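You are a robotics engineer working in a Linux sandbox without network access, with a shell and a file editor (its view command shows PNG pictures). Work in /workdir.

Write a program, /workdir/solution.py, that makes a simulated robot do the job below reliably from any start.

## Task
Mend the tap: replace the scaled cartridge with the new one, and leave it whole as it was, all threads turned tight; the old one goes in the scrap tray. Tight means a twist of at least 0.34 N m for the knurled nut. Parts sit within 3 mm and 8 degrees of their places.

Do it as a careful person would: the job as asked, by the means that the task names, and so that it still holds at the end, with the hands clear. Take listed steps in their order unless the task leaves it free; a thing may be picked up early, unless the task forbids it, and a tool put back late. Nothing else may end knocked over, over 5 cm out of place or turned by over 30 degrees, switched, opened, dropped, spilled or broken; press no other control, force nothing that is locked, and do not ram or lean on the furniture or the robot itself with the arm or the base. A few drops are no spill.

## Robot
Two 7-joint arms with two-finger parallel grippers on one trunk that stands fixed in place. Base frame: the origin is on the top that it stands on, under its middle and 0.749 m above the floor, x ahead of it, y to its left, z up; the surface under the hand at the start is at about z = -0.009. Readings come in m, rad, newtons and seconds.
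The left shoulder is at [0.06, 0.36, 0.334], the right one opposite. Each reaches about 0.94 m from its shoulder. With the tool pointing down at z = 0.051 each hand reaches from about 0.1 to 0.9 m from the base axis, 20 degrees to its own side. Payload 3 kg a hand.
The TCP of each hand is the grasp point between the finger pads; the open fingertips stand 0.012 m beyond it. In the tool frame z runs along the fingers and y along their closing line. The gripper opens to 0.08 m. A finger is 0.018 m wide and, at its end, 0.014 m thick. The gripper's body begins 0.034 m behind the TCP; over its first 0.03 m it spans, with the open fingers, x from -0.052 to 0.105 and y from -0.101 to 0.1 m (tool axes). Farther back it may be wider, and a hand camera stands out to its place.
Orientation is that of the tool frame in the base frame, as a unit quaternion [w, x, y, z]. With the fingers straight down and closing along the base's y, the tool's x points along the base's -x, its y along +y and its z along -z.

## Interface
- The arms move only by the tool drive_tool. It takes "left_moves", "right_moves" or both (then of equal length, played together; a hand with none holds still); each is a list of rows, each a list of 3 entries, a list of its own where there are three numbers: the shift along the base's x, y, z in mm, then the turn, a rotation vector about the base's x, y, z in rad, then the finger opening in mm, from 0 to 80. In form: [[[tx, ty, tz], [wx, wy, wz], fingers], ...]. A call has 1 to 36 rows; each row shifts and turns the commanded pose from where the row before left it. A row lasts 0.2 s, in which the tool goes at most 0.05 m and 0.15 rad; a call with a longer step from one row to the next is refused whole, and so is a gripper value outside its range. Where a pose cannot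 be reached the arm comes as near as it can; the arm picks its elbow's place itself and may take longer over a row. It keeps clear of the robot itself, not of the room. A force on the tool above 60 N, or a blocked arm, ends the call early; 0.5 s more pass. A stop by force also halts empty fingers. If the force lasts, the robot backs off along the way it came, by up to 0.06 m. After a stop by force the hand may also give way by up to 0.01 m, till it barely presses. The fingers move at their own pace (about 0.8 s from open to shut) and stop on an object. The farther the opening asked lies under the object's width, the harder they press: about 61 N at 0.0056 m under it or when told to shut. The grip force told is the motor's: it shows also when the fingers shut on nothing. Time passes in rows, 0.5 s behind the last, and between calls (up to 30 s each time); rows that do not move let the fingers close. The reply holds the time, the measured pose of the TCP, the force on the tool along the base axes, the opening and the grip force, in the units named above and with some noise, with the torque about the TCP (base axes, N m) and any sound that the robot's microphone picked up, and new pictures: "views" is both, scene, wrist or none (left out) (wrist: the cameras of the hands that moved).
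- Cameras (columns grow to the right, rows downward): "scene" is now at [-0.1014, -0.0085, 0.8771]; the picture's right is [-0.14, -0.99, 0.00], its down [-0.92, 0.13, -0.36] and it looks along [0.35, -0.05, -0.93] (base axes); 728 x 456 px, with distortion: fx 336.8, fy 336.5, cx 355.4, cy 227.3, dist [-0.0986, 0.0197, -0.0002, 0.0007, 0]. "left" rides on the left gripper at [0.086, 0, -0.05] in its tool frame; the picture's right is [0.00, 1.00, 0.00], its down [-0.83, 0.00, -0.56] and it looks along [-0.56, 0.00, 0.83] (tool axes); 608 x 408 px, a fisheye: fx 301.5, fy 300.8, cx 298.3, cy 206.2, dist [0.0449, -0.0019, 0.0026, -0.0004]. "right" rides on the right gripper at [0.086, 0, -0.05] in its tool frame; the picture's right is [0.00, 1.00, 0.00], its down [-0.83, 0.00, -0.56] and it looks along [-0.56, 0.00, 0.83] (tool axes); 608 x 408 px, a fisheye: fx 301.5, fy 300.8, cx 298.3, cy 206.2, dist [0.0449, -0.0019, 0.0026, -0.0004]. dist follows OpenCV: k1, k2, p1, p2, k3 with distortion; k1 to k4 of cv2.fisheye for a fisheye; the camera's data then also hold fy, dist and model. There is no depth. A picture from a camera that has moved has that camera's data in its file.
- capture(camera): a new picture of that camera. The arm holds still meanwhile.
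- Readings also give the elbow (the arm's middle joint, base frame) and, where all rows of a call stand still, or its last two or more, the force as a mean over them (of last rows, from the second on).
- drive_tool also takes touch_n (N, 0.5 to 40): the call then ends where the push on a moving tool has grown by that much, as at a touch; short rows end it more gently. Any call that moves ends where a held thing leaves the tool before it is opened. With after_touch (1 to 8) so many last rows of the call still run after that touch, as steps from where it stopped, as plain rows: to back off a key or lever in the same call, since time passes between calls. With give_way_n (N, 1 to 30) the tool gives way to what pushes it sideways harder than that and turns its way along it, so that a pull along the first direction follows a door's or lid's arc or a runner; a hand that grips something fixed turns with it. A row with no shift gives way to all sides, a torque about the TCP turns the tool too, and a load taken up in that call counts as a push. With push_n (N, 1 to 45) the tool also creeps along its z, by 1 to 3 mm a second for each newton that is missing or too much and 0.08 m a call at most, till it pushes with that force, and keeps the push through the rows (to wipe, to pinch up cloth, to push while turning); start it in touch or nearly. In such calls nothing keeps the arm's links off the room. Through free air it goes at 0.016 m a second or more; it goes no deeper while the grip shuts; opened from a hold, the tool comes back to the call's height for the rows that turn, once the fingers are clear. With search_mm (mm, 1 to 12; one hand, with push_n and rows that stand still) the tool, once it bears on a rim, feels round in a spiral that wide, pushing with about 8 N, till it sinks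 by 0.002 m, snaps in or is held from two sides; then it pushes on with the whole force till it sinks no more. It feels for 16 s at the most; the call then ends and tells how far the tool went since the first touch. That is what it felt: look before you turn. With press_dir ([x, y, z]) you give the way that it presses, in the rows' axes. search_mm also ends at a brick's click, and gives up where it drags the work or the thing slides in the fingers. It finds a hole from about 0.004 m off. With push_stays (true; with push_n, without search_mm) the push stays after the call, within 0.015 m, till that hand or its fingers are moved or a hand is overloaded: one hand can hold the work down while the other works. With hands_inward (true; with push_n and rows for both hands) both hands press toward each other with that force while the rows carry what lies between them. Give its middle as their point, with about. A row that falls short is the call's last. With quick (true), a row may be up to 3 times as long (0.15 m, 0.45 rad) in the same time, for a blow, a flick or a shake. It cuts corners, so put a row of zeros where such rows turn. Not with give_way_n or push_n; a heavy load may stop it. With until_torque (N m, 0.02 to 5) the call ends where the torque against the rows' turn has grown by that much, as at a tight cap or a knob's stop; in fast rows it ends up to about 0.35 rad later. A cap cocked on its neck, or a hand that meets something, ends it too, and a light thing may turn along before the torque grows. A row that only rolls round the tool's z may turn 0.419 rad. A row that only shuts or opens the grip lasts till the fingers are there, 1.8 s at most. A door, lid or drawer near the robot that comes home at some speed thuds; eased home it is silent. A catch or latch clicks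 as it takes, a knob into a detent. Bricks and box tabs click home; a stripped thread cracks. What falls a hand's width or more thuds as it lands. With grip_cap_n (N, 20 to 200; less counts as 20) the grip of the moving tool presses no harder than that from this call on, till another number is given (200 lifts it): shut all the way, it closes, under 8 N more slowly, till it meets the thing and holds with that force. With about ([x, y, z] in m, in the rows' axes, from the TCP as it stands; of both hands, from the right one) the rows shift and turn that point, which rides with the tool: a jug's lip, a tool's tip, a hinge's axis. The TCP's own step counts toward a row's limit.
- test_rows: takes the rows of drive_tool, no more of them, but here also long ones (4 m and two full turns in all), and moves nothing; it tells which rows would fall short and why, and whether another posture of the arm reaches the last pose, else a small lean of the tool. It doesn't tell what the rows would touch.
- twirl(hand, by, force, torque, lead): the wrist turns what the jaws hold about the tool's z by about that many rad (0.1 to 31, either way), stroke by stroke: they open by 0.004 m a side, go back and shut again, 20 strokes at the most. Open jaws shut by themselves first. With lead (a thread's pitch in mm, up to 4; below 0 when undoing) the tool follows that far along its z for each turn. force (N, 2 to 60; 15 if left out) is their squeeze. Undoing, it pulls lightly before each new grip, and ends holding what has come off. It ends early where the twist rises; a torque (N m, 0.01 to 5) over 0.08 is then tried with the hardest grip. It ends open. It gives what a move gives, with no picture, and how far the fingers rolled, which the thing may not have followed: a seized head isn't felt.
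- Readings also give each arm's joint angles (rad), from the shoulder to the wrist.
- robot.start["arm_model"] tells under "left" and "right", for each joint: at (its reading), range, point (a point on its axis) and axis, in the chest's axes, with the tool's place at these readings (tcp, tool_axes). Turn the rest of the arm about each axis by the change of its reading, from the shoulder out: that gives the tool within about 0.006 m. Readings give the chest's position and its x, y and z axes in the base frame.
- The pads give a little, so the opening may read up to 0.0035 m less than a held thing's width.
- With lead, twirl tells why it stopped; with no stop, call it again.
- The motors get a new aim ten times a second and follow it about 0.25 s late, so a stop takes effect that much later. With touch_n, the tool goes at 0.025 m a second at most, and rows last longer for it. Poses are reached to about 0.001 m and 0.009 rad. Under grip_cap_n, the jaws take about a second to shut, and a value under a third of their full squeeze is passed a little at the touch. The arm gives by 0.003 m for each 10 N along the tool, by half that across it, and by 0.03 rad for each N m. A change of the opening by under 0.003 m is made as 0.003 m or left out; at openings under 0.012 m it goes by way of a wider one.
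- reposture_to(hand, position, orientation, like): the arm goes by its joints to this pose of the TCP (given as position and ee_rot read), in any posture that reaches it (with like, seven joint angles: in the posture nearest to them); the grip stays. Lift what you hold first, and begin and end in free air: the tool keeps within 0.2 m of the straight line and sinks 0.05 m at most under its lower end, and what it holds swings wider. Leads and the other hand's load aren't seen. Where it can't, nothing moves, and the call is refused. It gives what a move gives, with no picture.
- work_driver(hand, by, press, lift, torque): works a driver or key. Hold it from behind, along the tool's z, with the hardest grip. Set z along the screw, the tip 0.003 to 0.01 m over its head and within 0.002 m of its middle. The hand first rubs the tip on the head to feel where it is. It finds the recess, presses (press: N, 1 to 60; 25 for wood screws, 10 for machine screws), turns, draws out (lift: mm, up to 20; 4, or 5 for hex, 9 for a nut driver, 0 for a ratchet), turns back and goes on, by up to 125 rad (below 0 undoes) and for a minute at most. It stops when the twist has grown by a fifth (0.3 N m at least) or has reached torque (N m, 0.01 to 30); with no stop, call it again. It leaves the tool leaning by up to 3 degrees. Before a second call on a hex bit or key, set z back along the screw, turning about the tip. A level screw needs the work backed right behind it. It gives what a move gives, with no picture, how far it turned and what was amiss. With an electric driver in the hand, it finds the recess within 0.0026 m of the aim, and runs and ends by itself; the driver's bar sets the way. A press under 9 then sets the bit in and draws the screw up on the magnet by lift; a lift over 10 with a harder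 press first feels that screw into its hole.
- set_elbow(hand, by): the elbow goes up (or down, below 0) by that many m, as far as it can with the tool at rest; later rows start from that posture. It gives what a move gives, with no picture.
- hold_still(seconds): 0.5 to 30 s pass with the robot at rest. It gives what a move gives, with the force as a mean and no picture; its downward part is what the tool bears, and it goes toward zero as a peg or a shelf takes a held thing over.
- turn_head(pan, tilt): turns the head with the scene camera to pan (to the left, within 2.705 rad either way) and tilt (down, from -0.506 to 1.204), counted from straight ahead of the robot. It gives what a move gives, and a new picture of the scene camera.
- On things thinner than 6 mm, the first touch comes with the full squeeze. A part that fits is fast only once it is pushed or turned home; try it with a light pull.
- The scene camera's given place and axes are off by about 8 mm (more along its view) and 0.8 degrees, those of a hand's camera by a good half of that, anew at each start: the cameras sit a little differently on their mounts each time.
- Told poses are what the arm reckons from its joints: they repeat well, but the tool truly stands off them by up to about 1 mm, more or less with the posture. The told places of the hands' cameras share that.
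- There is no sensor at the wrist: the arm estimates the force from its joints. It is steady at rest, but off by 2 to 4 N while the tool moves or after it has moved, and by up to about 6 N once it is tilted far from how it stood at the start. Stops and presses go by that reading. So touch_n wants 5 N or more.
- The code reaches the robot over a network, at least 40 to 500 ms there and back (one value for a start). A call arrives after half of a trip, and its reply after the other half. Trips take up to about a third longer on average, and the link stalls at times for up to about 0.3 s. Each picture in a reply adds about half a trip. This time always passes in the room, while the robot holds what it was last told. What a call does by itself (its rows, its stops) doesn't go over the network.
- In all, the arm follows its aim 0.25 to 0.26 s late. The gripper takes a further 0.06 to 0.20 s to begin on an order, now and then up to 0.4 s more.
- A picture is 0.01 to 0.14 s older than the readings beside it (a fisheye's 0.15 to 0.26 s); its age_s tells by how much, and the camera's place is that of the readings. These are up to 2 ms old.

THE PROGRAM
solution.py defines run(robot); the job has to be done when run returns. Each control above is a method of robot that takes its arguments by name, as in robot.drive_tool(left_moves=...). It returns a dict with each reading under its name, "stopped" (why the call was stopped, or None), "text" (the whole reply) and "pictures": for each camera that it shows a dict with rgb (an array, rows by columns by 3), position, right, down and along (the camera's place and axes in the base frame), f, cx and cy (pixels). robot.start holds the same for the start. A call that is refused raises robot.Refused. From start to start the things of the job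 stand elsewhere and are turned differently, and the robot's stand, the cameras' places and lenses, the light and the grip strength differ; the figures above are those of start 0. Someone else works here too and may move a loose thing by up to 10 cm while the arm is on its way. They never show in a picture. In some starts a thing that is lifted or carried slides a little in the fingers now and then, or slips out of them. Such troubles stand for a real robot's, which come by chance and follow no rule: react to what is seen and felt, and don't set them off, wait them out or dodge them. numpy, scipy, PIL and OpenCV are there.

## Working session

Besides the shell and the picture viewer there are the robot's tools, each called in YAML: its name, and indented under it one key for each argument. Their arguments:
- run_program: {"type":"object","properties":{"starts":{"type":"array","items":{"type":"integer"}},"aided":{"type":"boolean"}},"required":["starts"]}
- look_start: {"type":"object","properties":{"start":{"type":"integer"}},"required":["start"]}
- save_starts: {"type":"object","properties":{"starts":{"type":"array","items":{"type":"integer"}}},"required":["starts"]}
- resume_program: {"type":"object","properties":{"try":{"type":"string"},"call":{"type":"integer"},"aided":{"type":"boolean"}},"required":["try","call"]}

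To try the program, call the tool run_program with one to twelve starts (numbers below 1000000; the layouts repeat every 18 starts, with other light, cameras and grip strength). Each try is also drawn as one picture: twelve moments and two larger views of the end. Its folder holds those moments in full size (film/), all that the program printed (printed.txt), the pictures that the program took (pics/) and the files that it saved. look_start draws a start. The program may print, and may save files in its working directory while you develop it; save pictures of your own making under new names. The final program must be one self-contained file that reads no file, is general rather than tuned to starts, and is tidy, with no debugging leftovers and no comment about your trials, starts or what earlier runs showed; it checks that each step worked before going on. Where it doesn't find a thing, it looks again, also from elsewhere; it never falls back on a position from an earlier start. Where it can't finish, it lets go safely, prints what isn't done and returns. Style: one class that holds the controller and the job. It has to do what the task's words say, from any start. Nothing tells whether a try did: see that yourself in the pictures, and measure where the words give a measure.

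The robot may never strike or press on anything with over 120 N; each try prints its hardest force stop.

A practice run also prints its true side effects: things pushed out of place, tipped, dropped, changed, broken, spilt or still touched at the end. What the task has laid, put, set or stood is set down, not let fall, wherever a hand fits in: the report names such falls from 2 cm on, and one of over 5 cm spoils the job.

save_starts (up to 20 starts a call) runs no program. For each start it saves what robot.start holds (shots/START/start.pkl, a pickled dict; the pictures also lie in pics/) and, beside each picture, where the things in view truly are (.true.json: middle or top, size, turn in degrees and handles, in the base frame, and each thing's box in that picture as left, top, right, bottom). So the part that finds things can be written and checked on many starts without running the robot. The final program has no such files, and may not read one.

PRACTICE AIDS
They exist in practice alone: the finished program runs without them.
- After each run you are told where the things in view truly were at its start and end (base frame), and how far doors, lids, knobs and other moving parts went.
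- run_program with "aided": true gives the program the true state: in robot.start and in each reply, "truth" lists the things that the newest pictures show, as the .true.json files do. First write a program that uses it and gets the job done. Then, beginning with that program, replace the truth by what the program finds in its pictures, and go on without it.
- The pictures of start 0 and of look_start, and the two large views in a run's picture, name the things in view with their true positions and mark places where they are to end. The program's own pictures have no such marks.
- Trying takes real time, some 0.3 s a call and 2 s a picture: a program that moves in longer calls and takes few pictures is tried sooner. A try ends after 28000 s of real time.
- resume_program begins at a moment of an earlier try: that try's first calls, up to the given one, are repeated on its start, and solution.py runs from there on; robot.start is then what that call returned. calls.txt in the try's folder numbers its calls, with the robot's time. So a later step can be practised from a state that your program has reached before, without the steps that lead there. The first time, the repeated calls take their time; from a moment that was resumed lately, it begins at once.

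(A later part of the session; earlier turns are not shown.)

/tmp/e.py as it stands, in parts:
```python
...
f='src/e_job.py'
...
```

run_program:
  starts: [1,2]
  aided: true

```text
start 1: the program ran to its end; ended at 545 s after 256 calls; force stops 1, the hardest at 60 N; side effects: none; picture: runs/018_start1/film.png
truly, at the start (base frame, m): new cartridge middle [0.193, 0.189, 0.029], turned 167.0 degrees; tap lever middle [0.263, 0.049, 0.147], turned -99.0 degrees; dome cover middle [0.269, 0.082, 0.106], turned -99.0 degrees; scrap top [0.203, -0.19, -0.005], turned -98.0 degrees; mixer tap leaflet middle [0.597, 0.141, 0.121], turned -86.0 degrees
truly, at the end (base frame, m): new cartridge middle [0.268, 0.082, 0.111], turned -98.0 degrees; tap lever middle [0.263, 0.049, 0.147], turned -98.0 degrees; dome cover middle [0.269, 0.082, 0.106], turned -102.0 degrees; scaled cartridge middle [0.203, -0.189, 0.033], turned 20.0 degrees; scrap top [0.203, -0.19, -0.005], turned -98.0 degrees; mixer tap leaflet middle [0.597, 0.141, 0.121], turned -86.0 degrees; scrap tray middle [0.203, -0.19, 0.004], turned -98.0 degrees
he dome cover on
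 510.4 pick>approach>go_above>travel [333.1, 214.3, 69.7] h99.7 l0.7 F[0.0, -1.8, -0.9] Tz0.05 w66.0 
 511.4 pick>approach>look [333.6, 213.4, 69.4] h99.7 l0.5 F[0.4, -2.2, -0.7] Tz-0.10 w66.0 
   match v34 lever 0.53 [333.2, 213.6, -7.4, -80.0, 0.1]
   fit v34 lever 0.44 [333.6, 214.3, -7.4, -80.2, 0.2] ('TRUE', [0.339, 0.181, 0.008], -0.009, -79.0, 0)
 514.6 pick>move [333.9, 214.3, 56.1] h100.1 l0.0 F[-1.5, -2.1, -0.2] Tz0.15 w66.0 
 517.4 pick>lower>move [333.9, 215.0, 8.4] h99.5 l0.1 F[-0.9, -2.6, 0.4] Tz0.11 w66.0 
 519.3 pick>set_fingers [334.0, 214.9, 8.2] h99.5 l0.1 F[-0.5, -2.5, 0.3] Tz0.11 w42.6 
 520.7 lift_clear>rise>move [334.0, 214.3, 36.6] h99.5 l0.1 F[0.3, -0.6, -2.1] Tz-0.01 w42.6 
 524.4 insert>carry_over>travel [269.0, 83.0, 184.6] h80.3 l0.3 F[-0.9, -2.0, -0.8] Tz-0.07 w42.6 
 525.4 insert>check_grip>look [269.0, 83.1, 184.4] h80.3 l0.3 F[-0.4, -1.9, -1.3] Tz-0.03 w42.6 
   match v35 lever 0.57 [268.5, 83.3, 167.9, -99.5, 2.5]
   fit v35 lever 0.59 [268.7, 82.6, 168.0, -99.4, 0.1] ('TRUE', [0.263, 0.049, 0.184], 0.167, -100.0, 0)
   fit v35 lever 0.61 [268.4, 83.1, 167.9, -99.5, 1.8] ('TRUE', [0.263, 0.049, 0.184], 0.167, -100.0, 0)
   GRIP lever moved [ 0.   -0.25  0.86] turned [ 0.04 -0.57 -0.05]
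 526.7 insert>move [269.1, 83.7, 173.5] h78.1 l0.3 F[-1.3, -1.9, -0.2] Tz0.20 w42.6 
 529.7 insert>lower>move [268.6, 83.5, 148.5] h78.2 l0.2 F[-0.2, 0.8, 0.0] Tz0.14 w42.6 ['stopped in row 10 : the force on the tool changed by as much as was asked']
 535.0 insert [268.6, 83.6, 148.5] h78.4 l0.2 F[0.4, -2.3, 2.0] Tz-0.06 w42.6 ['the right tool went since the first touch: [0.0, 0.0, 0.0]', 'stopped in row 3 : it sank and bears again, or is held from two sides']
 536.2 insert>let_go>set_fingers [268.6, 83.6, 148.4] h78.4 l0.2 F[0.0, -1.9, 0.8] Tz-0.06 w66.7 
 537.4 insert>let_go>rise>move [268.7, 83.6, 162.0] h78.4 l0.1 F[-0.8, -1.2, -0.5] Tz0.16 w66.7 
 538.6 insert>let_go>look [268.7, 83.7, 162.2] h78.4 l0.1 F[-0.8, -1.1, -0.6] Tz0.15 w66.7 
   match v36 lever 0.37 [268.3, 83.2, 132.1, -101.2, 0.2]
   fit v36 lever 0.43 [268.5, 83.1, 132.0, -101.1, 0.5] ('TRUE', [0.263, 0.049, 0.147], 0.127, -98.0, 2)
 540.6 insert>let_go>rise>move [268.4, 83.8, 209.9] h78.4 l0.2 F[-0.3, -1.5, -0.7] Tz0.04 w66.7 
Done: put the lever on
 541.9 withdraw>set_fingers [268.6, 83.8, 209.8] h78.4 l0.2 F[-0.4, -1.1, -0.7] Tz0.04 w79.9 
 544.8 withdraw>rise>move [268.7, 83.7, 320.6] h78.4 l0.2 F[-0.2, -1.0, -0.8] Tz-0.01 w79.9 
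cpu 39 s, pictures 37

start 2: the program ran to its end; ended at 698 s after 384 calls; force stops 0; side effects: none; picture: runs/018_start2/film.png
truly, at the start (base frame, m): new cartridge middle [0.249, 0.232, 0.036], turned 142.0 degrees; tap lever middle [0.236, 0.026, 0.165], turned -82.0 degrees; dome cover middle [0.231, 0.063, 0.12], turned -82.0 degrees; scrap top [0.221, -0.162, -0.002], turned -111.0 degrees; mixer tap leaflet middle [0.507, 0.044, 0.135], turned -73.0 degrees; scrap tray middle [0.221, -0.162, 0.008], turned -111.0 degrees
truly, at the end (base frame, m): new cartridge middle [0.231, 0.063, 0.126], turned 98.0 degrees; scald stop ring middle [0.23, 0.063, 0.133], turned -82.0 degrees; tap lever middle [0.332, -0.125, 0.013], turned -142.0 degrees; knurled nut middle [0.231, 0.063, 0.113], turned -16.0 degrees; dome cover middle [0.349, -0.205, 0.019], turned -120.0 degrees; scaled cartridge middle [0.228, -0.139, 0.04], turned -140.0 degrees; scrap top [0.221, -0.162, -0.002], turned -111.0 degrees; scrap tray middle [0.221, -0.162, 0.008], turned -111.0 degrees; mixer tap leaflet middle [0.507, 0.044, 0.135], turned -73.0 degrees
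 0.2, 0.0] Tz-0.03 w51.5 
 669.5 pick>set_fingers [348.2, -205.1, 34.8] h60.1 l0.6 F[0.8, 0.2, -0.1] Tz-0.02 w80.1 
 671.3 pick>rise>move [348.4, -205.1, 85.5] h60.1 l0.6 F[-0.1, -0.5, -0.8] Tz-0.12 w80.1 
Trying again: the fingers missed the dome cover
 672.7 pick>approach>go_above>travel [347.2, -205.1, 95.8] h59.6 l0.0 F[-0.8, 0.5, -0.9] Tz-0.07 w80.1 
 673.8 pick>approach>look [347.4, -205.0, 95.8] h59.6 l0.0 F[-0.8, 0.5, -0.8] Tz-0.05 w80.1 
   match v43 dome cover 0.41 [347.9, -204.9, -4.2, -120.2, 0.1]
   fit v43 dome cover 0.55 [348.1, -205.1, -4.3, -120.2, 0.1] ('TRUE', [0.349, -0.204, 0.019], -0.006, -120.0, 0)
 675.1 pick>move [348.3, -205.0, 83.3] h59.6 l0.1 F[-0.3, 0.4, 1.0] Tz0.19 w80.1 
 678.0 pick>lower>move [347.7, -204.8, 35.4] h60.1 l0.1 F[1.0, -0.6, 1.1] Tz0.04 w80.1 
 680.2 pick>set_fingers [348.0, -204.8, 35.6] h60.1 l0.0 F[0.9, -0.7, 1.1] Tz0.03 w51.8 
 681.6 pick>set_fingers [348.1, -204.8, 35.6] h60.1 l0.0 F[0.9, -0.7, 1.0] Tz0.04 w79.8 
 683.6 pick>rise>move [347.9, -205.1, 85.9] h60.1 l0.0 F[0.1, 0.1, -0.3] Tz-0.08 w79.8 
Trying again: the fingers missed the dome cover
 685.0 pick>approach>go_above>travel [348.0, -205.0, 96.5] h60.1 l0.0 F[0.9, -0.2, -0.9] Tz-0.12 w79.8 
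 686.1 pick>approach>look [348.1, -204.9, 96.5] h60.1 l0.0 F[1.1, -0.1, -0.9] Tz-0.11 w79.8 
   match v44 dome cover 0.40 [349.5, -205.1, -4.3, -120.2, 0.1]
   fit v44 dome cover 0.56 [348.7, -205.2, -4.3, -120.2, 0.0] ('TRUE', [0.349, -0.205, 0.019], -0.006, -120.0, 0)
 687.4 pick>move [348.6, -204.9, 82.5] h59.6 l0.2 F[0.4, 0.1, 0.5] Tz0.01 w79.8 
 690.3 pick>lower>move [349.5, -204.8, 35.1] h60.1 l0.0 F[-0.2, 0.5, 0.1] Tz0.04 w79.8 
 692.5 pick>set_fingers [349.5, -205.2, 35.4] h60.1 l0.0 F[0.4, 0.6, 2.7] Tz0.02 w51.5 
 694.0 pick>set_fingers [349.5, -205.8, 35.1] h60.1 l0.0 F[0.0, 0.8, -0.2] Tz-0.02 w80.1 
 695.9 pick>rise>move [348.7, -205.9, 84.7] h60.1 l0.0 F[-0.6, 0.4, 0.1] Tz-0.14 w80.1 
Trying again: the fingers missed the dome cover
Giving up: the dome cover could not be brought to the tap. Not done: press the dome cover on; put the lever on
 697.0 withdraw>set_fingers [348.8, -205.8, 84.5] h60.1 l0.0 F[-0.6, 0.4, 0.2] Tz-0.13 w80.1 
 698.2 withdraw>rise>move [349.2, -205.9, 98.1] h60.1 l0.1 F[-1.2, -0.5, 0.9] Tz-0.20 w80.1 ["right hand out of reach, approached as far as the arm can: row 2 (row 2: the arm would meet the robot's body; short by 0.01 m and 0.0 rad)"]
Not done: take the hand clear (the hand was stopped on its way up)
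cpu 48 s, pictures 45
```

```bash
cd /workdir && grep -av ">look \|set_fingers\|rise>\|regrip_nut\|match v" runs/018_start1/printed.txt | cut -c1-200 | sed -n '/take the knurled nut off/,/press the dome/p'; grep -a "CAL\|Trying" runs/018_start1/printed.txt
```

```text
Done: take the knurled nut off
 238.6 pick>approach>go_above>travel [268.7, 82.4, 200.8] h80.1 l20.5 F[-1.1, -1.4, -0.2] Tz-0.13 w33.3 
   fit v19 old cartridge 0.58 [268.8, 82.1, 74.4, -99.3, 1.1] ('TRUE', [0.269, 0.082, 0.111], 0.073, -99.0, 0)
 241.1 pick>move [269.1, 82.7, 187.6] h81.1 l19.7 F[-0.2, -2.5, 0.4] Tz-0.01 w33.3 
 243.9 pick>lower>move [268.9, 82.5, 139.6] h80.7 l19.7 F[-1.4, -1.7, 0.5] Tz0.15 w33.3 
 251.8 set_down>carry_over>travel [202.4, -188.8, 107.7] h-160.1 l19.1 F[-0.4, -2.0, -0.9] Tz0.07 w9.6 
   fit v20 old cartridge 0.51 [204.7, -188.2, 43.1, 19.8, 0.5] ('TRUE', [0.203, -0.189, 0.08], 0.041, 20.0, 1)
   fit v20 old cartridge 0.55 [205.3, -188.1, 41.6, 19.9, 3.6] ('TRUE', [0.203, -0.189, 0.08], 0.041, 20.0, 1)
   GRIP old cartridge moved [-2.25 -0.09  2.13] turned [-0.19  3.54 -0.  ]
 254.7 set_down>move [205.5, -187.5, 75.3] h-160.0 l22.7 F[0.6, -0.5, -1.2] Tz0.03 w9.6 
 256.8 set_down>lower>move [206.2, -187.3, 62.2] h-160.1 l22.8 F[0.5, -1.6, -1.6] Tz-0.04 w9.6 ['stopped in row 7 : the force on the tool passed its limit at 60 N (the readings are from after the stop
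   fit v21 old cartridge 0.57 [204.2, -188.4, -4.6, -161.5, 0.2] ('TRUE', [0.203, -0.189, 0.033], -0.005, 20.0, 0)
Done: put the old cartridge in the scrap tray
 269.9 pick>approach>go_above>travel [191.8, 188.4, 117.9] h68.8 l0.3 F[-0.9, -3.2, 0.0] Tz0.13 w33.7 
   fit v22 new cartridge 0.59 [192.6, 188.5, -7.3, 165.2, 0.2] ('TRUE', [0.193, 0.189, 0.029], -0.009, 167.0, 0)
 274.1 pick>move [192.9, 189.3, 103.6] h74.9 l0.3 F[0.5, -1.6, -1.0] Tz0.17 w33.7 
 276.9 pick>lower>move [193.2, 187.4, 55.4] h75.3 l0.2 F[-0.2, -2.7, 1.1] Tz0.06 w33.7 
 284.0 insert>carry_over>travel [268.2, 84.5, 176.5] h170.5 l0.2 F[-0.3, -0.8, -0.1] Tz-0.01 w9.6 
   fit v23 new cartridge 0.61 [267.9, 84.4, 112.8, -99.7, 1.7] ('TRUE', [0.267, 0.084, 0.151], 0.112, -99.0, 0)
   fit v23 new cartridge 0.60 [267.4, 84.4, 111.7, -99.8, 2.5] ('TRUE', [0.267, 0.084, 0.151], 0.112, -99.0, 0)
   GRIP new cartridge moved [-1.82 -0.78  1.36] turned [ 0.5   1.53 -0.  ]
 286.3 insert>move [271.2, 82.7, 166.6] h170.5 l1.7 F[-2.0, -1.3, -1.7] Tz0.10 w9.6 
 289.4 insert>lower>move [271.1, 82.7, 137.8] h170.5 l1.5 F[-0.3, -1.1, 1.0] Tz-0.08 w9.6 ['stopped in row 11 : the force on the tool changed by as much as was asked']
 294.1 insert [269.9, 81.3, 137.7] h172.0 l0.9 F[0.6, -1.1, 0.5] Tz-0.01 w9.6 ['the right tool went since the first touch: [-0.0013, -0.0017, -0.0001]', 'stopped in row 3 : it sank and bears again, or
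   fit v24 new cartridge 0.49 [268.7, 82.4, 72.7, -97.7, 1.5] ('TRUE', [0.268, 0.082, 0.112], 0.073, -98.0, 0)
Done: put the new cartridge in
 305.1 pick>approach>go_above>travel [426.7, 122.7, 78.7] h40.0 l0.4 F[-0.3, -2.0, 0.2] Tz0.09 w70.6 
   fit v25 knurled nut 0.72 [426.6, 123.6, -9.5, 80.1, 0.1] ('TRUE', [0.426, 0.123, 0.004], -0.009, -155.0, 0)
 307.5 pick>move [427.0, 124.1, 64.1] h40.1 l0.1 F[-0.4, -0.8, -1.7] Tz0.04 w70.6 
 310.3 pick>lower>move [426.4, 122.9, 15.8] h40.1 l0.1 F[0.7, -1.4, -0.8] Tz0.28 w70.6 
 317.0 insert>carry_over>travel [269.7, 82.4, 195.1] h100.4 l0.3 F[-0.6, -1.5, -1.2] Tz0.04 w46.9 
   fit v26 knurled nut 0.69 [269.7, 82.5, 169.5, 140.5, 0.7] ('TRUE', [0.27, 0.082, 0.183], 0.169, -95.0, 0)
   fit v26 knurled nut 0.69 [269.7, 82.5, 169.5, 140.5, 0.7] ('TRUE', [0.27, 0.082, 0.183], 0.169, -95.0, 0)
   GRIP knurled nut moved [-0.03 -0.94 -0.15] turned [0.05 0.44 0.  ]
 319.2 insert>move [269.1, 82.2, 181.8] h100.4 l0.9 F[0.9, -3.1, -0.1] Tz0.12 w46.9 
 324.8 insert>lower>move [268.7, 82.8, 116.1] h100.4 l0.6 F[-1.3, -2.9, 0.5] Tz0.22 w46.9 ['stopped in row 23 : the force on the tool changed by as much as was asked']
 329.8 insert [268.3, 82.5, 116.1] h100.3 l1.0 F[0.9, 1.4, 0.5] Tz0.10 w46.9 ['the right tool went since the first touch: [-0.0006, -0.0005, 0.0001]', 'stopped in row 3 : it sank and bears again, or i
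 346.8 insert>tighten [268.6, 82.7, 122.6] h9.2 l0.4 F[-1.4, -2.6, 1.7] Tz0.13 w46.2 
 347.8 insert>tighten [268.6, 82.7, 122.6] h9.2 l0.4 F[-1.0, -1.8, -1.1] Tz0.09 w46.2 
 360.7 insert>tighten [267.7, 82.7, 120.7] h9.3 l0.3 F[-3.9, -3.5, 0.9] Tz0.08 w46.2 
 361.7 insert>tighten [267.7, 82.7, 120.7] h9.3 l0.4 F[-3.8, -2.7, -0.6] Tz0.07 w46.2 
 374.4 insert>tighten [267.9, 82.6, 120.8] h9.1 l0.3 F[-1.7, -3.9, -0.5] Tz0.04 w46.5 
 375.4 insert>tighten [267.9, 82.6, 120.8] h8.9 l0.3 F[-2.0, -3.0, -0.2] Tz0.05 w46.5 
 388.2 insert>tighten [268.6, 82.7, 119.2] h9.1 l0.2 F[-0.7, -2.6, 0.3] Tz0.09 w46.2 
 389.9 insert>tighten [268.6, 82.7, 119.2] h9.1 l0.2 F[0.4, -0.5, -0.4] Tz0.02 w46.2 
 403.6 insert>tighten [268.0, 82.6, 117.1] h9.2 l0.2 F[-3.6, -3.1, 1.4] Tz0.09 w45.9 
 404.6 insert>tighten [268.0, 82.6, 117.1] h9.2 l0.2 F[-2.3, -1.3, 0.7] Tz0.07 w45.9 
 415.6 insert>tighten [268.6, 82.8, 118.0] h100.4 l0.2 F[-0.3, -0.5, -2.1] Tz-0.10 w46.5 ['stopped in row 18 : the torque grew by the amount asked']
 416.6 insert>tighten [268.6, 82.8, 118.0] h98.6 l0.3 F[1.4, -1.4, -1.8] Tz0.10 w46.5 
 417.6 insert>tighten [268.6, 82.8, 118.0] h96.0 l0.2 F[0.8, -2.6, 1.6] Tz0.74 w46.5 
 418.7 insert>tighten [268.6, 82.8, 118.0] h93.3 l0.3 F[1.6, -1.2, 0.6] Tz0.56 w46.5 
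 419.7 insert>tighten [268.6, 82.8, 118.0] h90.6 l0.4 F[0.3, -1.7, 2.4] Tz1.06 w46.5 
The nut bears 1.08 N m
   fit v27 knurled nut 0.78 [268.4, 82.5, 86.0, -99.6, 0.6] ('TRUE', [0.269, 0.082, 0.1], 0.086, -137.0, 0)
Done: screw the knurled nut tight
 429.7 pick>approach>go_above>travel [404.9, 33.1, 66.0] h99.8 l0.3 F[1.5, -1.9, -0.6] Tz0.17 w57.4 
   fit v28 stop ring 0.59 [404.1, 32.7, -8.9, -160.1, 0.1] ('TRUE', [0.404, 0.032, -0.005], -0.009, -159.0, 0)
 432.0 pick>move [404.6, 33.5, 52.0] h99.8 l0.3 F[0.3, -2.7, 0.2] Tz0.04 w57.4 
 434.9 pick>lower>move [404.6, 32.4, 4.4] h100.2 l0.5 F[-0.9, -0.4, 1.3] Tz0.06 w57.4 
 441.7 insert>carry_over>travel [268.5, 83.2, 182.4] h160.8 l0.3 F[-0.2, -2.2, 0.4] Tz-0.02 w33.0 
   fit v29 stop ring 0.47 [267.2, 83.1, 168.2, -99.6, 0.5] ('TRUE', [0.268, 0.082, 0.173], 0.169, -99.0, 0)
   fit v29 stop ring 0.57 [260.2, 85.5, 157.9, -99.8, 12.4] ('TRUE', [0.268, 0.082, 0.173], 0.169, -99.0, 0)
   GRIP stop ring moved [-11.26  -0.05  11.43] turned [ 0.05 12.25  0.01]
 444.1 insert>move [281.8, 78.4, 179.4] h160.6 l12.5 F[-0.8, -1.4, -1.8] Tz-0.11 w33.0 
 446.5 insert>lower>move [281.9, 78.2, 160.6] h160.6 l12.6 F[0.6, -1.6, 0.1] Tz0.02 w33.0 ['stopped in row 8 : the force on the tool changed by as much as was asked']
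 447.8 insert>lower>move [282.0, 78.2, 160.3] h160.6 l12.5 F[0.7, -1.2, -0.3] Tz0.16 w33.0 ['stopped in row 2 : the force on the tool changed by as much as was asked']
 454.8 insert [275.0, 80.7, 131.6] h160.9 l14.2 F[-0.2, -0.9, -0.4] Tz0.09 w33.0 ['the right tool went since the first touch: [-0.0071, 0.0023, -0.0283]', 'stopped in row 3 : it sank and bears again, 
   fit v30 stop ring 0.45 [261.4, 85.4, 110.4, -99.4, 2.0] ('TRUE', [0.268, 0.082, 0.118], 0.113, -99.0, 0)
Done: put the stop ring on
 464.2 pick>approach>go_above>travel [365.4, -72.2, 88.3] h79.9 l0.3 F[-0.2, -1.3, -0.8] Tz0.01 w75.9 
   fit v31 dome cover 0.57 [364.3, -71.2, -7.5, -100.0, 0.1] ('TRUE', [0.364, -0.07, 0.013], -0.009, -100.0, 0)
 466.5 pick>move [364.2, -70.8, 73.1] h80.0 l0.3 F[-0.7, -1.7, -0.5] Tz0.22 w75.9 
 469.3 pick>lower>move [364.3, -70.9, 26.4] h80.0 l0.3 F[-0.7, -2.3, 0.5] Tz-0.09 w75.9 
 475.9 insert>carry_over>travel [267.9, 82.7, 202.7] h80.4 l0.1 F[0.4, -2.9, 0.5] Tz0.06 w48.8 
   fit v32 dome cover 0.44 [268.9, 83.8, 168.1, -99.7, 0.7] ('TRUE', [0.268, 0.083, 0.19], 0.167, -100.0, 1)
   fit v32 dome cover 0.44 [269.7, 90.0, 166.0, -99.7, 2.5] ('TRUE', [0.268, 0.083, 0.19], 0.167, -100.0, 1)
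   GRIP dome cover moved [-1.23 -0.14  1.34] turned [ 0.14 -0.55 -0.  ]
 478.2 insert>move [268.0, 82.0, 192.1] h80.5 l0.9 F[-0.5, -2.5, 0.5] Tz0.07 w48.8 
 484.5 insert>lower>move [268.4, 82.2, 119.2] h80.5 l0.3 F[-0.3, -1.3, 1.2] Tz0.07 w51.2 ['heard: snap', 'stopped in row 26 : the force on the tool changed by as much as was asked']
 502.0 insert [268.5, 82.1, 119.2] h78.2 l0.8 F[-1.2, 1.3, 6.0] Tz0.02 w51.2 ['the right tool went since the first touch: [0.0001, -0.0001, -0.0001]']
   fit v33 dome cover 0.63 [268.8, 82.6, 84.0, -101.8, 0.2] ('TRUE', [0.269, 0.082, 0.106], 0.084, -102.0, 0)
Done: press the dome cover on
   CAL mount [-0.35 -1.36  0.5 ] [-0.06  0.06 -0.11] site [266.75  82.03  -5.45 -99.79] scale 0.9865 support 0.64
   CAL mount [-0.06 -1.49  1.08] [-0.42  0.12 -0.15] site [269.01  82.56  -8.87 -99.68] scale 0.9993 support 0.64
   CAL mount [ 0.02 -1.41  1.18] [-0.49  0.1  -0.11] site [268.74  82.49  -6.99 -99.71] scale 0.9928 support 0.65
   CAL mount [ 0.02 -1.52  1.21] [-0.5   0.13 -0.15] site [268.75  82.52  -6.92 -99.62] scale 0.9920 support 0.64
   CAL mount [-0.1  -1.48  0.96] [-0.34  0.13 -0.14] site [268.68  82.59  -8.82 -99.55] scale 0.9983 support 0.67
```

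```bash
cd /workdir && grep -a "CAL\|Trying\|Done\|GRIP\|fit v\|pick>set_f\|test\|reach\|bears" runs/018_start2/printed.txt | cut -c1-170 | head -100
```

```text
   CAL mount [ 1.02 -2.16 -3.13] [-0.22 -0.03  0.41] site [229.63  62.77  -3.39 -82.24] scale 1.0717 support 0.70
   CAL mount [ 1.09 -2.2  -6.18] [-0.3  -0.09  0.22] site [231.05  62.84  -5.26 -82.1 ] scale 1.0874 support 0.69
   CAL mount [ 1.05 -2.55 -6.1 ] [-0.31  0.07  0.15] site [230.75  62.85  -3.91 -82.  ] scale 1.0838 support 0.66
   CAL mount [ 1.05 -2.53 -6.11] [-0.29  0.03  0.16] site [230.85  62.81  -4.34 -82.04] scale 1.0851 support 0.65
   fit v0 ? 0.72 [242.6, 55.1, -4.3, -80.6, 0.0] 
Done: find and measure the tap
   fit v5 lever 0.60 [230.9, 63.2, 148.1, -82.6, 2.8] ('TRUE', [0.236, 0.026, 0.165], 0.143, -82.0, 2)
  52.3 pick>set_fingers [231.3, 62.6, 165.3] h97.2 l0.2 F[-0.3, -0.7, 0.1] Tz0.03 w46.5 
   fit v6 lever 0.42 [364.3, -103.8, 39.8, -139.4, 0.8] ('TRUE', [0.336, -0.127, 0.058], 0.038, -139.0, 1)
   fit v6 lever 0.54 [366.7, -102.3, 38.5, -139.9, 3.0] ('TRUE', [0.336, -0.127, 0.058], 0.038, -139.0, 1)
   GRIP lever moved [-2.18 -0.26  1.04] turned [ 0.05 -2.92  0.26]
   fit v7 lever 0.45 [361.0, -103.0, -4.5, -143.7, 0.0] ('TRUE', [0.332, -0.125, 0.013], -0.006, -142.0, 0)
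Done: take the lever off
   fit v8 dome cover 0.70 [231.1, 62.7, 96.3, -82.0, 0.2] ('TRUE', [0.231, 0.063, 0.12], 0.096, -82.0, 0)
  81.0 pick>set_fingers [231.0, 62.7, 136.3] h97.9 l0.3 F[0.6, 0.1, 1.3] Tz-0.06 w56.0 
   fit v9 dome cover 0.61 [363.9, -215.8, 41.1, -119.7, 0.8] ('TRUE', [0.364, -0.215, 0.065], 0.04, -119.0, 0)
   fit v9 dome cover 0.61 [363.9, -215.8, 41.1, -119.7, 0.8] ('TRUE', [0.364, -0.215, 0.065], 0.04, -119.0, 0)
   GRIP dome cover moved [ 0.91  0.16 -0.45] turned [ 0.11 -0.73  0.  ]
   fit v10 dome cover 0.55 [355.1, -210.0, -4.3, -120.2, 0.1] ('TRUE', [0.355, -0.209, 0.019], -0.006, -120.0, 0)
Done: take the dome cover off
   CAL mount [ 0.95 -2.39 -6.22] [-0.2  -0.    0.21] site [230.77  62.86  -5.29 -82.09] scale 1.0883 support 0.67
Done: measure the open tap
   fit v13 stop ring 0.66 [231.1, 62.7, 128.5, -82.1, 0.5] ('TRUE', [0.231, 0.063, 0.133], 0.128, -82.0, 0)
 123.6 pick>set_fingers [230.6, 62.8, 141.7] h97.9 l0.4 F[-0.1, -1.0, 0.5] Tz-0.17 w35.0 
   fit v14 stop ring 0.20 [424.4, -295.0, 41.0, -179.8, 3.2] ('TRUE', [0.428, -0.295, 0.04], 0.035, -180.0, 0)
   fit v14 stop ring 0.43 [431.8, -294.9, 32.3, -179.8, 3.6] ('TRUE', [0.428, -0.295, 0.04], 0.035, -180.0, 0)
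   GRIP stop ring moved [-3.3   0.3   6.76] turned [-0.04 -3.39  0.  ]
   fit v15 stop ring 0.48 [424.8, -296.6, -5.4, -179.7, 0.0] ('TRUE', [0.425, -0.296, -0.001], -0.006, -180.0, 0)
Done: take the stop ring off
   fit v16 knurled nut 0.75 [230.7, 62.6, 98.2, -82.1, 0.8] ('TRUE', [0.231, 0.063, 0.113], 0.099, -82.0, 0)
 152.2 pick>set_fingers [230.9, 63.0, 135.0] h98.0 l0.1 F[3.5, -1.2, 0.0] Tz-0.09 w49.8 
   fit v17 knurled nut 0.70 [523.4, -313.4, 40.3, 100.2, 0.4] ('TRUE', [0.523, -0.313, 0.055], 0.04, 66.0, 0)
   fit v17 knurled nut 0.70 [523.4, -313.4, 40.3, 100.2, 0.4] ('TRUE', [0.523, -0.313, 0.055], 0.04, 66.0, 0)
   GRIP knurled nut moved [ 0.52 -0.03 -1.  ] turned [-0.06  0.27 -0.  ]
   fit v18 knurled nut 0.71 [524.1, -312.5, -5.7, 100.3, 0.0] ('TRUE', [0.524, -0.312, 0.009], -0.006, 66.0, 0)
Done: take the knurled nut off
   fit v19 old cartridge 0.61 [231.0, 62.2, 85.3, -82.2, 0.8] ('TRUE', [0.231, 0.063, 0.126], 0.084, -82.0, 0)
 263.6 pick>set_fingers [230.5, 62.2, 152.0] h97.5 l0.5 F[0.8, -0.1, 0.1] Tz-0.04 w10.4 
   fit v20 old cartridge 0.56 [227.6, -139.5, 45.3, -139.8, 0.9] ('TRUE', [0.228, -0.138, 0.086], 0.043, -140.0, 1)
   fit v20 old cartridge 0.48 [227.7, -139.4, 44.1, -139.8, 2.0] ('TRUE', [0.228, -0.138, 0.086], 0.043, -140.0, 1)
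   GRIP old cartridge moved [ 1.05  0.22 -0.24] turned [ 0.06 -0.98  0.  ]
   fit v21 old cartridge 0.64 [227.9, -139.5, -1.0, 38.6, 0.2] ('TRUE', [0.228, -0.139, 0.04], -0.002, -140.0, 0)
Done: put the old cartridge in the scrap tray
   test pick>approach>go_above>travel>can_follow ['right hand would fall short: row 11, 14, 15, 17, 18 (row 11: the arm would meet the other arm; short by 0.011 m and 0.0
   test pick>approach>go_above>travel>can_follow ['right hand would fall short: row 14 (row 14: the arm would meet the other arm; short by 0.018 m and 0.07 rad; another p
   fit v22 new cartridge 0.73 [249.1, 230.9, -4.4, 142.7, 0.1] ('TRUE', [0.249, 0.232, 0.036], -0.006, 142.0, 0)
   fit v23 new cartridge 0.64 [249.4, 231.3, -4.6, -38.0, 0.1] ('TRUE', [0.249, 0.232, 0.036], -0.006, 142.0, 0)
 304.2 pick>set_fingers [249.6, 231.2, 62.2] h141.9 l0.1 F[-0.2, -0.4, 0.3] Tz0.07 w10.4 
   fit v24 new cartridge 0.62 [231.1, 63.4, 125.1, -81.8, 2.4] ('TRUE', [0.231, 0.064, 0.168], 0.126, 98.0, 0)
   fit v24 new cartridge 0.62 [231.0, 63.5, 124.8, -81.8, 2.7] ('TRUE', [0.231, 0.064, 0.168], 0.126, 98.0, 0)
   GRIP new cartridge moved [-3.35 -0.01  2.4 ] turned [-0.1   2.36  0.  ]
   fit v25 new cartridge 0.50 [230.1, 63.8, 82.4, -81.1, 1.4] ('TRUE', [0.231, 0.063, 0.126], 0.084, 98.0, 0)
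Done: put the new cartridge in
   fit v26 knurled nut 0.76 [524.3, -312.3, -6.1, 100.3, 0.0] ('TRUE', [0.524, -0.312, 0.009], -0.006, 66.0, 0)
 350.4 pick>set_fingers [524.8, -312.0, 25.8] h40.2 l0.5 F[-0.5, 0.0, 0.2] Tz0.01 w50.1 
   fit v27 knurled nut 0.66 [230.5, 62.6, 187.1, 158.1, 0.5] ('TRUE', [0.231, 0.063, 0.202], 0.187, 123.0, 0)
   fit v27 knurled nut 0.65 [230.5, 62.5, 187.2, 158.1, 0.5] ('TRUE', [0.231, 0.063, 0.202], 0.187, 123.0, 0)
   GRIP knurled nut moved [-0.16 -0.15 -0.12] turned [-0.1   0.65 -0.  ]
 370.5 insert [231.0, 63.3, 135.5] h97.5 l0.5 F[-0.5, -0.2, 1.3] Tz-0.01 w50.1 ['the right tool went since the first touch: [0.0, 0.0, 0.0]', 'stopped in row 3 : it sank 
The nut bears 0.87 N m
   fit v28 knurled nut 0.75 [231.2, 63.0, 98.6, -82.1, 0.6] ('TRUE', [0.231, 0.063, 0.113], 0.099, -15.0, 0)
Done: screw the knurled nut tight
   fit v29 stop ring 0.55 [424.9, -296.8, -5.5, -179.7, 0.1] ('TRUE', [0.425, -0.296, -0.001], -0.006, -180.0, 0)
 488.4 pick>set_fingers [425.1, -297.4, 7.0] h0.3 l0.4 F[-0.2, 0.2, 0.3] Tz0.05 w35.0 
   fit v30 stop ring 0.45 [231.4, 63.7, 185.6, -82.2, 0.5] ('TRUE', [0.232, 0.063, 0.191], 0.186, -82.0, 0)
   fit v30 stop ring 0.42 [230.8, 66.3, 183.6, -82.2, 3.0] ('TRUE', [0.232, 0.063, 0.191], 0.186, -82.0, 0)
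   GRIP stop ring moved [-1.09 -0.43  0.72] turned [-0.07  0.28 -0.  ]
 507.7 insert [230.1, 63.2, 140.6] h98.4 l0.7 F[0.9, 0.7, 1.5] Tz-0.12 w35.0 ['the right tool went since the first touch: [-0.0007, 0.0007, 0.0]', 'stopped in row 3 : it 
   fit v31 stop ring 0.53 [230.0, 63.9, 127.0, -81.6, 1.8] ('TRUE', [0.23, 0.063, 0.133], 0.128, -82.0, 0)
Done: put the stop ring on
   fit v32 dome cover 0.48 [354.9, -209.5, -4.2, -120.2, 0.1] ('TRUE', [0.355, -0.209, 0.019], -0.006, -120.0, 0)
 524.4 pick>set_fingers [353.9, -210.1, 35.0] h59.9 l0.7 F[0.6, -0.4, -0.8] Tz-0.11 w51.8 
 525.8 pick>set_fingers [353.8, -210.1, 35.0] h59.9 l0.8 F[0.4, -0.2, -0.3] Tz-0.10 w79.8 
Trying again: the fingers missed the dome cover
   fit v33 dome cover 0.52 [344.8, -203.4, -4.2, -120.2, 0.2] ('TRUE', [0.345, -0.202, 0.019], -0.006, -120.0, 0)
   fit v34 dome cover 0.52 [344.4, -203.2, -4.1, -120.2, 0.2] ('TRUE', [0.345, -0.202, 0.019], -0.006, -120.0, 0)
 539.1 pick>set_fingers [344.2, -203.6, 33.6] h59.5 l0.3 F[-0.8, -0.8, 0.7] Tz-0.09 w51.5 
 540.4 pick>set_fingers [344.1, -203.6, 33.6] h59.5 l0.3 F[-0.9, -0.7, 0.6] Tz-0.08 w80.1 
Trying again: the fingers missed the dome cover
   fit v35 dome cover 0.51 [344.5, -203.2, -4.0, -120.2, 0.2] ('TRUE', [0.345, -0.202, 0.019], -0.006, -120.0, 0)
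 551.4 pick>set_fingers [344.8, -203.9, 34.8] h59.6 l0.1 F[0.5, 0.2, 0.5] Tz-0.06 w51.5 
 552.6 pick>set_fingers [344.8, -204.0, 34.8] h59.6 l0.1 F[0.5, 0.1, 0.3] Tz-0.05 w80.1 
Trying again: the fingers missed the dome cover
   test pick>approach>go_above>travel>can_follow ["right hand would fall short: row 2 (row 2: the arm would meet the robot's body; short by 0.012 m and 0.0 rad; another p
   test pick>approach>go_above>travel>can_follow ["right hand would fall short: row 2, 3 (row 2: the arm would meet the robot's body; short by 0.026 m and 0.0 rad; anothe
   test pick>approach>go_above>travel>can_follow ["right hand would fall short: row 21, 22 (row 21: the arm would meet the robot's body; short by 0.01 m and 0.035 rad; an
   test pick>approach>go_above>travel>can_follow ["right hand would fall short: row 22, 24, 25, 27, 28 (row 22: the arm would meet the robot's body; short by 0.031 m and 
   test pick>approach>go_above>travel>can_follow ["right hand would fall short: row 3, 4 (row 3: the arm would meet the robot's body; short by 0.002 m and 0.052 rad; anot
   test pick>approach>go_above>travel>can_follow ["right hand would fall short: row 2, 3, 4 (row 2: the arm would meet the robot's body; short by 0.018 m and 0.122 rad; a
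   test pick>approach>go_above>travel>can_follow ["right hand would fall short: row 21, 22 (row 21: the arm would meet the robot's body; short by 0.004 m and 0.017 rad; a
   test pick>approach>go_above>travel>can_follow ["right hand would fall short: row 22, 24, 25, 27, 28 (row 22: the arm would meet the robot's body; short by 0.032 m and 
   test pick>approach>go_above>travel>can_follow ["right hand would fall short: row 3, 4 (row 3: the arm would meet the robot's body; short by 0.002 m and 0.052 rad; anot
   test pick>approach>go_above>travel>can_follow ["right hand would fall short: row 2, 3, 4 (row 2: the arm would meet the robot's body; short by 0.018 m and 0.122 rad; a
   test pick>approach>go_above>travel>can_follow ["right hand would fall short: row 21, 22 (row 21: the arm would meet the robot's body; short by 0.008 m and 0.017 rad; a
   test pick>approach>go_above>travel>can_follow ["right hand would fall short: row 22, 24, 25, 27, 28 (row 22: the arm would meet the robot's body; short by 0.032 m and 
   test pick>approach>go_above>travel>can_follow ["right hand would fall short: row 4, 5, 6 (row 4: the arm would meet the robot's body; short by 0.001 m and 0.052 rad; a
   test pick>approach>go_above>travel>can_follow ["right hand would fall short: row 2, 3, 4, 5, 6 (row 2: the arm would meet the robot's body; short by 0.01 m and 0.122 r
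   test pick>approach>go_above>travel>can_follow ["right hand would fall short: row 23, 24 (row 23: the arm would meet the robot's body; short by 0.008 m and 0.035 rad; a
   test pick>approach>go_above>travel>can_follow ["right hand would fall short: row 22, 23, 24, 25, 26, 27, 28, 29 (row 22: the arm would meet the robot's body; short by 
   test pick>approach>go_above>travel>can_follow ["right hand would fall short: row 4, 5, 6 (row 4: the arm would meet the robot's body; short by 0.001 m and 0.052 rad; a
```

```bash
cd /workdir; grep -a "limit" runs/018_start1/printed.txt | cut -c1-400; grep -a "dome cover" runs/018_start1/printed.txt | grep -a "fit v" | cut -c1-150; sed -n '/measure the open tap/,/take the stop ring off/p' runs/018_start2/printed.txt | cut -c1-170; python3 -c "
import cv2
im=cv2.imread('runs/018_start2/film.png'); print(im.shape); cv2.imwrite('pics/f.png',cv2.resize(im,None,fx=0.75,fy=0.75,interpolation=cv2.INTER_AREA))"
```

```text
 256.8 set_down>lower>move [206.2, -187.3, 62.2] h-160.1 l22.8 F[0.5, -1.6, -1.6] Tz-0.04 w9.6 ['stopped in row 7 : the force on the tool passed its limit at 60 N (the readings are from after the stop)']
   fit v8 dome cover 0.51 [268.5, 82.6, 83.5, -99.6, 0.3] ('TRUE', [0.269, 0.082, 0.106], 0.084, -99.0, 0)
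   fit v9 dome cover 0.60 [365.0, -72.8, 39.9, -100.1, 1.2] ('TRUE', [0.365, -0.072, 0.061], 0.038, -100.0, 0)
   fit v9 dome cover 0.61 [365.0, -72.8, 39.9, -100.1, 1.2] ('TRUE', [0.365, -0.072, 0.061], 0.038, -100.0, 0)
   fit v10 dome cover 0.53 [364.5, -71.4, -7.3, -100.0, 0.1] ('TRUE', [0.364, -0.07, 0.013], -0.009, -100.0, 0)
   fit v31 dome cover 0.57 [364.3, -71.2, -7.5, -100.0, 0.1] ('TRUE', [0.364, -0.07, 0.013], -0.009, -100.0, 0)
   fit v32 dome cover 0.44 [268.9, 83.8, 168.1, -99.7, 0.7] ('TRUE', [0.268, 0.083, 0.19], 0.167, -100.0, 1)
   fit v32 dome cover 0.44 [269.7, 90.0, 166.0, -99.7, 2.5] ('TRUE', [0.268, 0.083, 0.19], 0.167, -100.0, 1)
   fit v33 dome cover 0.63 [268.8, 82.6, 84.0, -101.8, 0.2] ('TRUE', [0.269, 0.082, 0.106], 0.084, -102.0, 0)
Done: measure the open tap
 115.8 pick>approach>go_above>travel [231.0, 63.1, 203.2] h97.5 l0.2 F[-0.2, 0.5, -0.1] Tz-0.09 w59.9 
 116.9 pick>approach>look [231.1, 63.1, 203.2] h97.9 l0.1 F[-0.2, 0.5, -0.1] Tz-0.10 w59.9 
   match v13 stop ring 0.62 [230.8, 62.9, 128.1, -82.1, 0.0]
   fit v13 stop ring 0.66 [231.1, 62.7, 128.5, -82.1, 0.5] ('TRUE', [0.231, 0.063, 0.133], 0.128, -82.0, 0)
 118.3 pick>move [230.9, 62.4, 189.9] h97.9 l0.1 F[0.6, 1.1, 0.2] Tz-0.10 w59.9 
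 121.2 pick>lower>move [230.4, 62.8, 141.4] h97.9 l0.1 F[0.0, -1.2, 0.7] Tz-0.14 w59.9 
 123.6 pick>set_fingers [230.6, 62.8, 141.7] h97.9 l0.4 F[-0.1, -1.0, 0.5] Tz-0.17 w35.0 
 125.5 lift_clear>rise>move [230.2, 62.4, 200.3] h97.9 l0.0 F[0.9, -0.6, -0.3] Tz-0.23 w35.0 
 130.1 set_down>carry_over>travel [428.0, -294.7, 51.8] h0.2 l0.3 F[0.7, -0.5, 0.0] Tz0.05 w35.0 
 131.2 set_down>check_grip>look [427.9, -294.7, 52.2] h0.2 l0.3 F[0.7, -0.5, 0.1] Tz0.05 w35.0 
   match v14 stop ring 0.51 [432.7, -295.2, 31.9, -179.8, 6.2]
   fit v14 stop ring 0.20 [424.4, -295.0, 41.0, -179.8, 3.2] ('TRUE', [0.428, -0.295, 0.04], 0.035, -180.0, 0)
   fit v14 stop ring 0.43 [431.8, -294.9, 32.3, -179.8, 3.6] ('TRUE', [0.428, -0.295, 0.04], 0.035, -180.0, 0)
   GRIP stop ring moved [-3.3   0.3   6.76] turned [-0.04 -3.39  0.  ]
 132.9 set_down>move [425.2, -296.1, 27.1] h-0.4 l3.5 F[0.4, -1.3, 1.4] Tz-0.02 w35.0 
 135.1 set_down>lower>move [426.3, -296.1, 12.2] h0.2 l3.6 F[-1.2, -0.9, 1.0] Tz0.06 w35.0 ['stopped in row 7 : the force on the tool changed by as much as was asked']
 136.4 set_down>let_go>set_fingers [425.1, -296.1, 12.3] h0.2 l3.6 F[-1.2, -0.5, 0.6] Tz0.06 w59.9 
 137.7 set_down>let_go>rise>move [425.1, -296.1, 26.2] h0.2 l3.6 F[-0.5, -0.3, -0.2] Tz0.05 w59.9 
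 138.7 set_down>let_go>look [425.1, -296.0, 26.0] h0.2 l3.6 F[-0.5, -0.3, -0.2] Tz0.05 w59.9 
   match v15 stop ring 0.67 [423.9, -296.3, -5.3, -179.7, 0.0]
   fit v15 stop ring 0.48 [424.8, -296.6, -5.4, -179.7, 0.0] ('TRUE', [0.425, -0.296, -0.001], -0.006, -180.0, 0)
 140.9 set_down>let_go>rise>move [425.0, -295.8, 74.3] h0.2 l3.6 F[-0.6, 0.4, 1.6] Tz-0.04 w59.9 
Done: take the stop ring off
(1000, 1280, 3)
```

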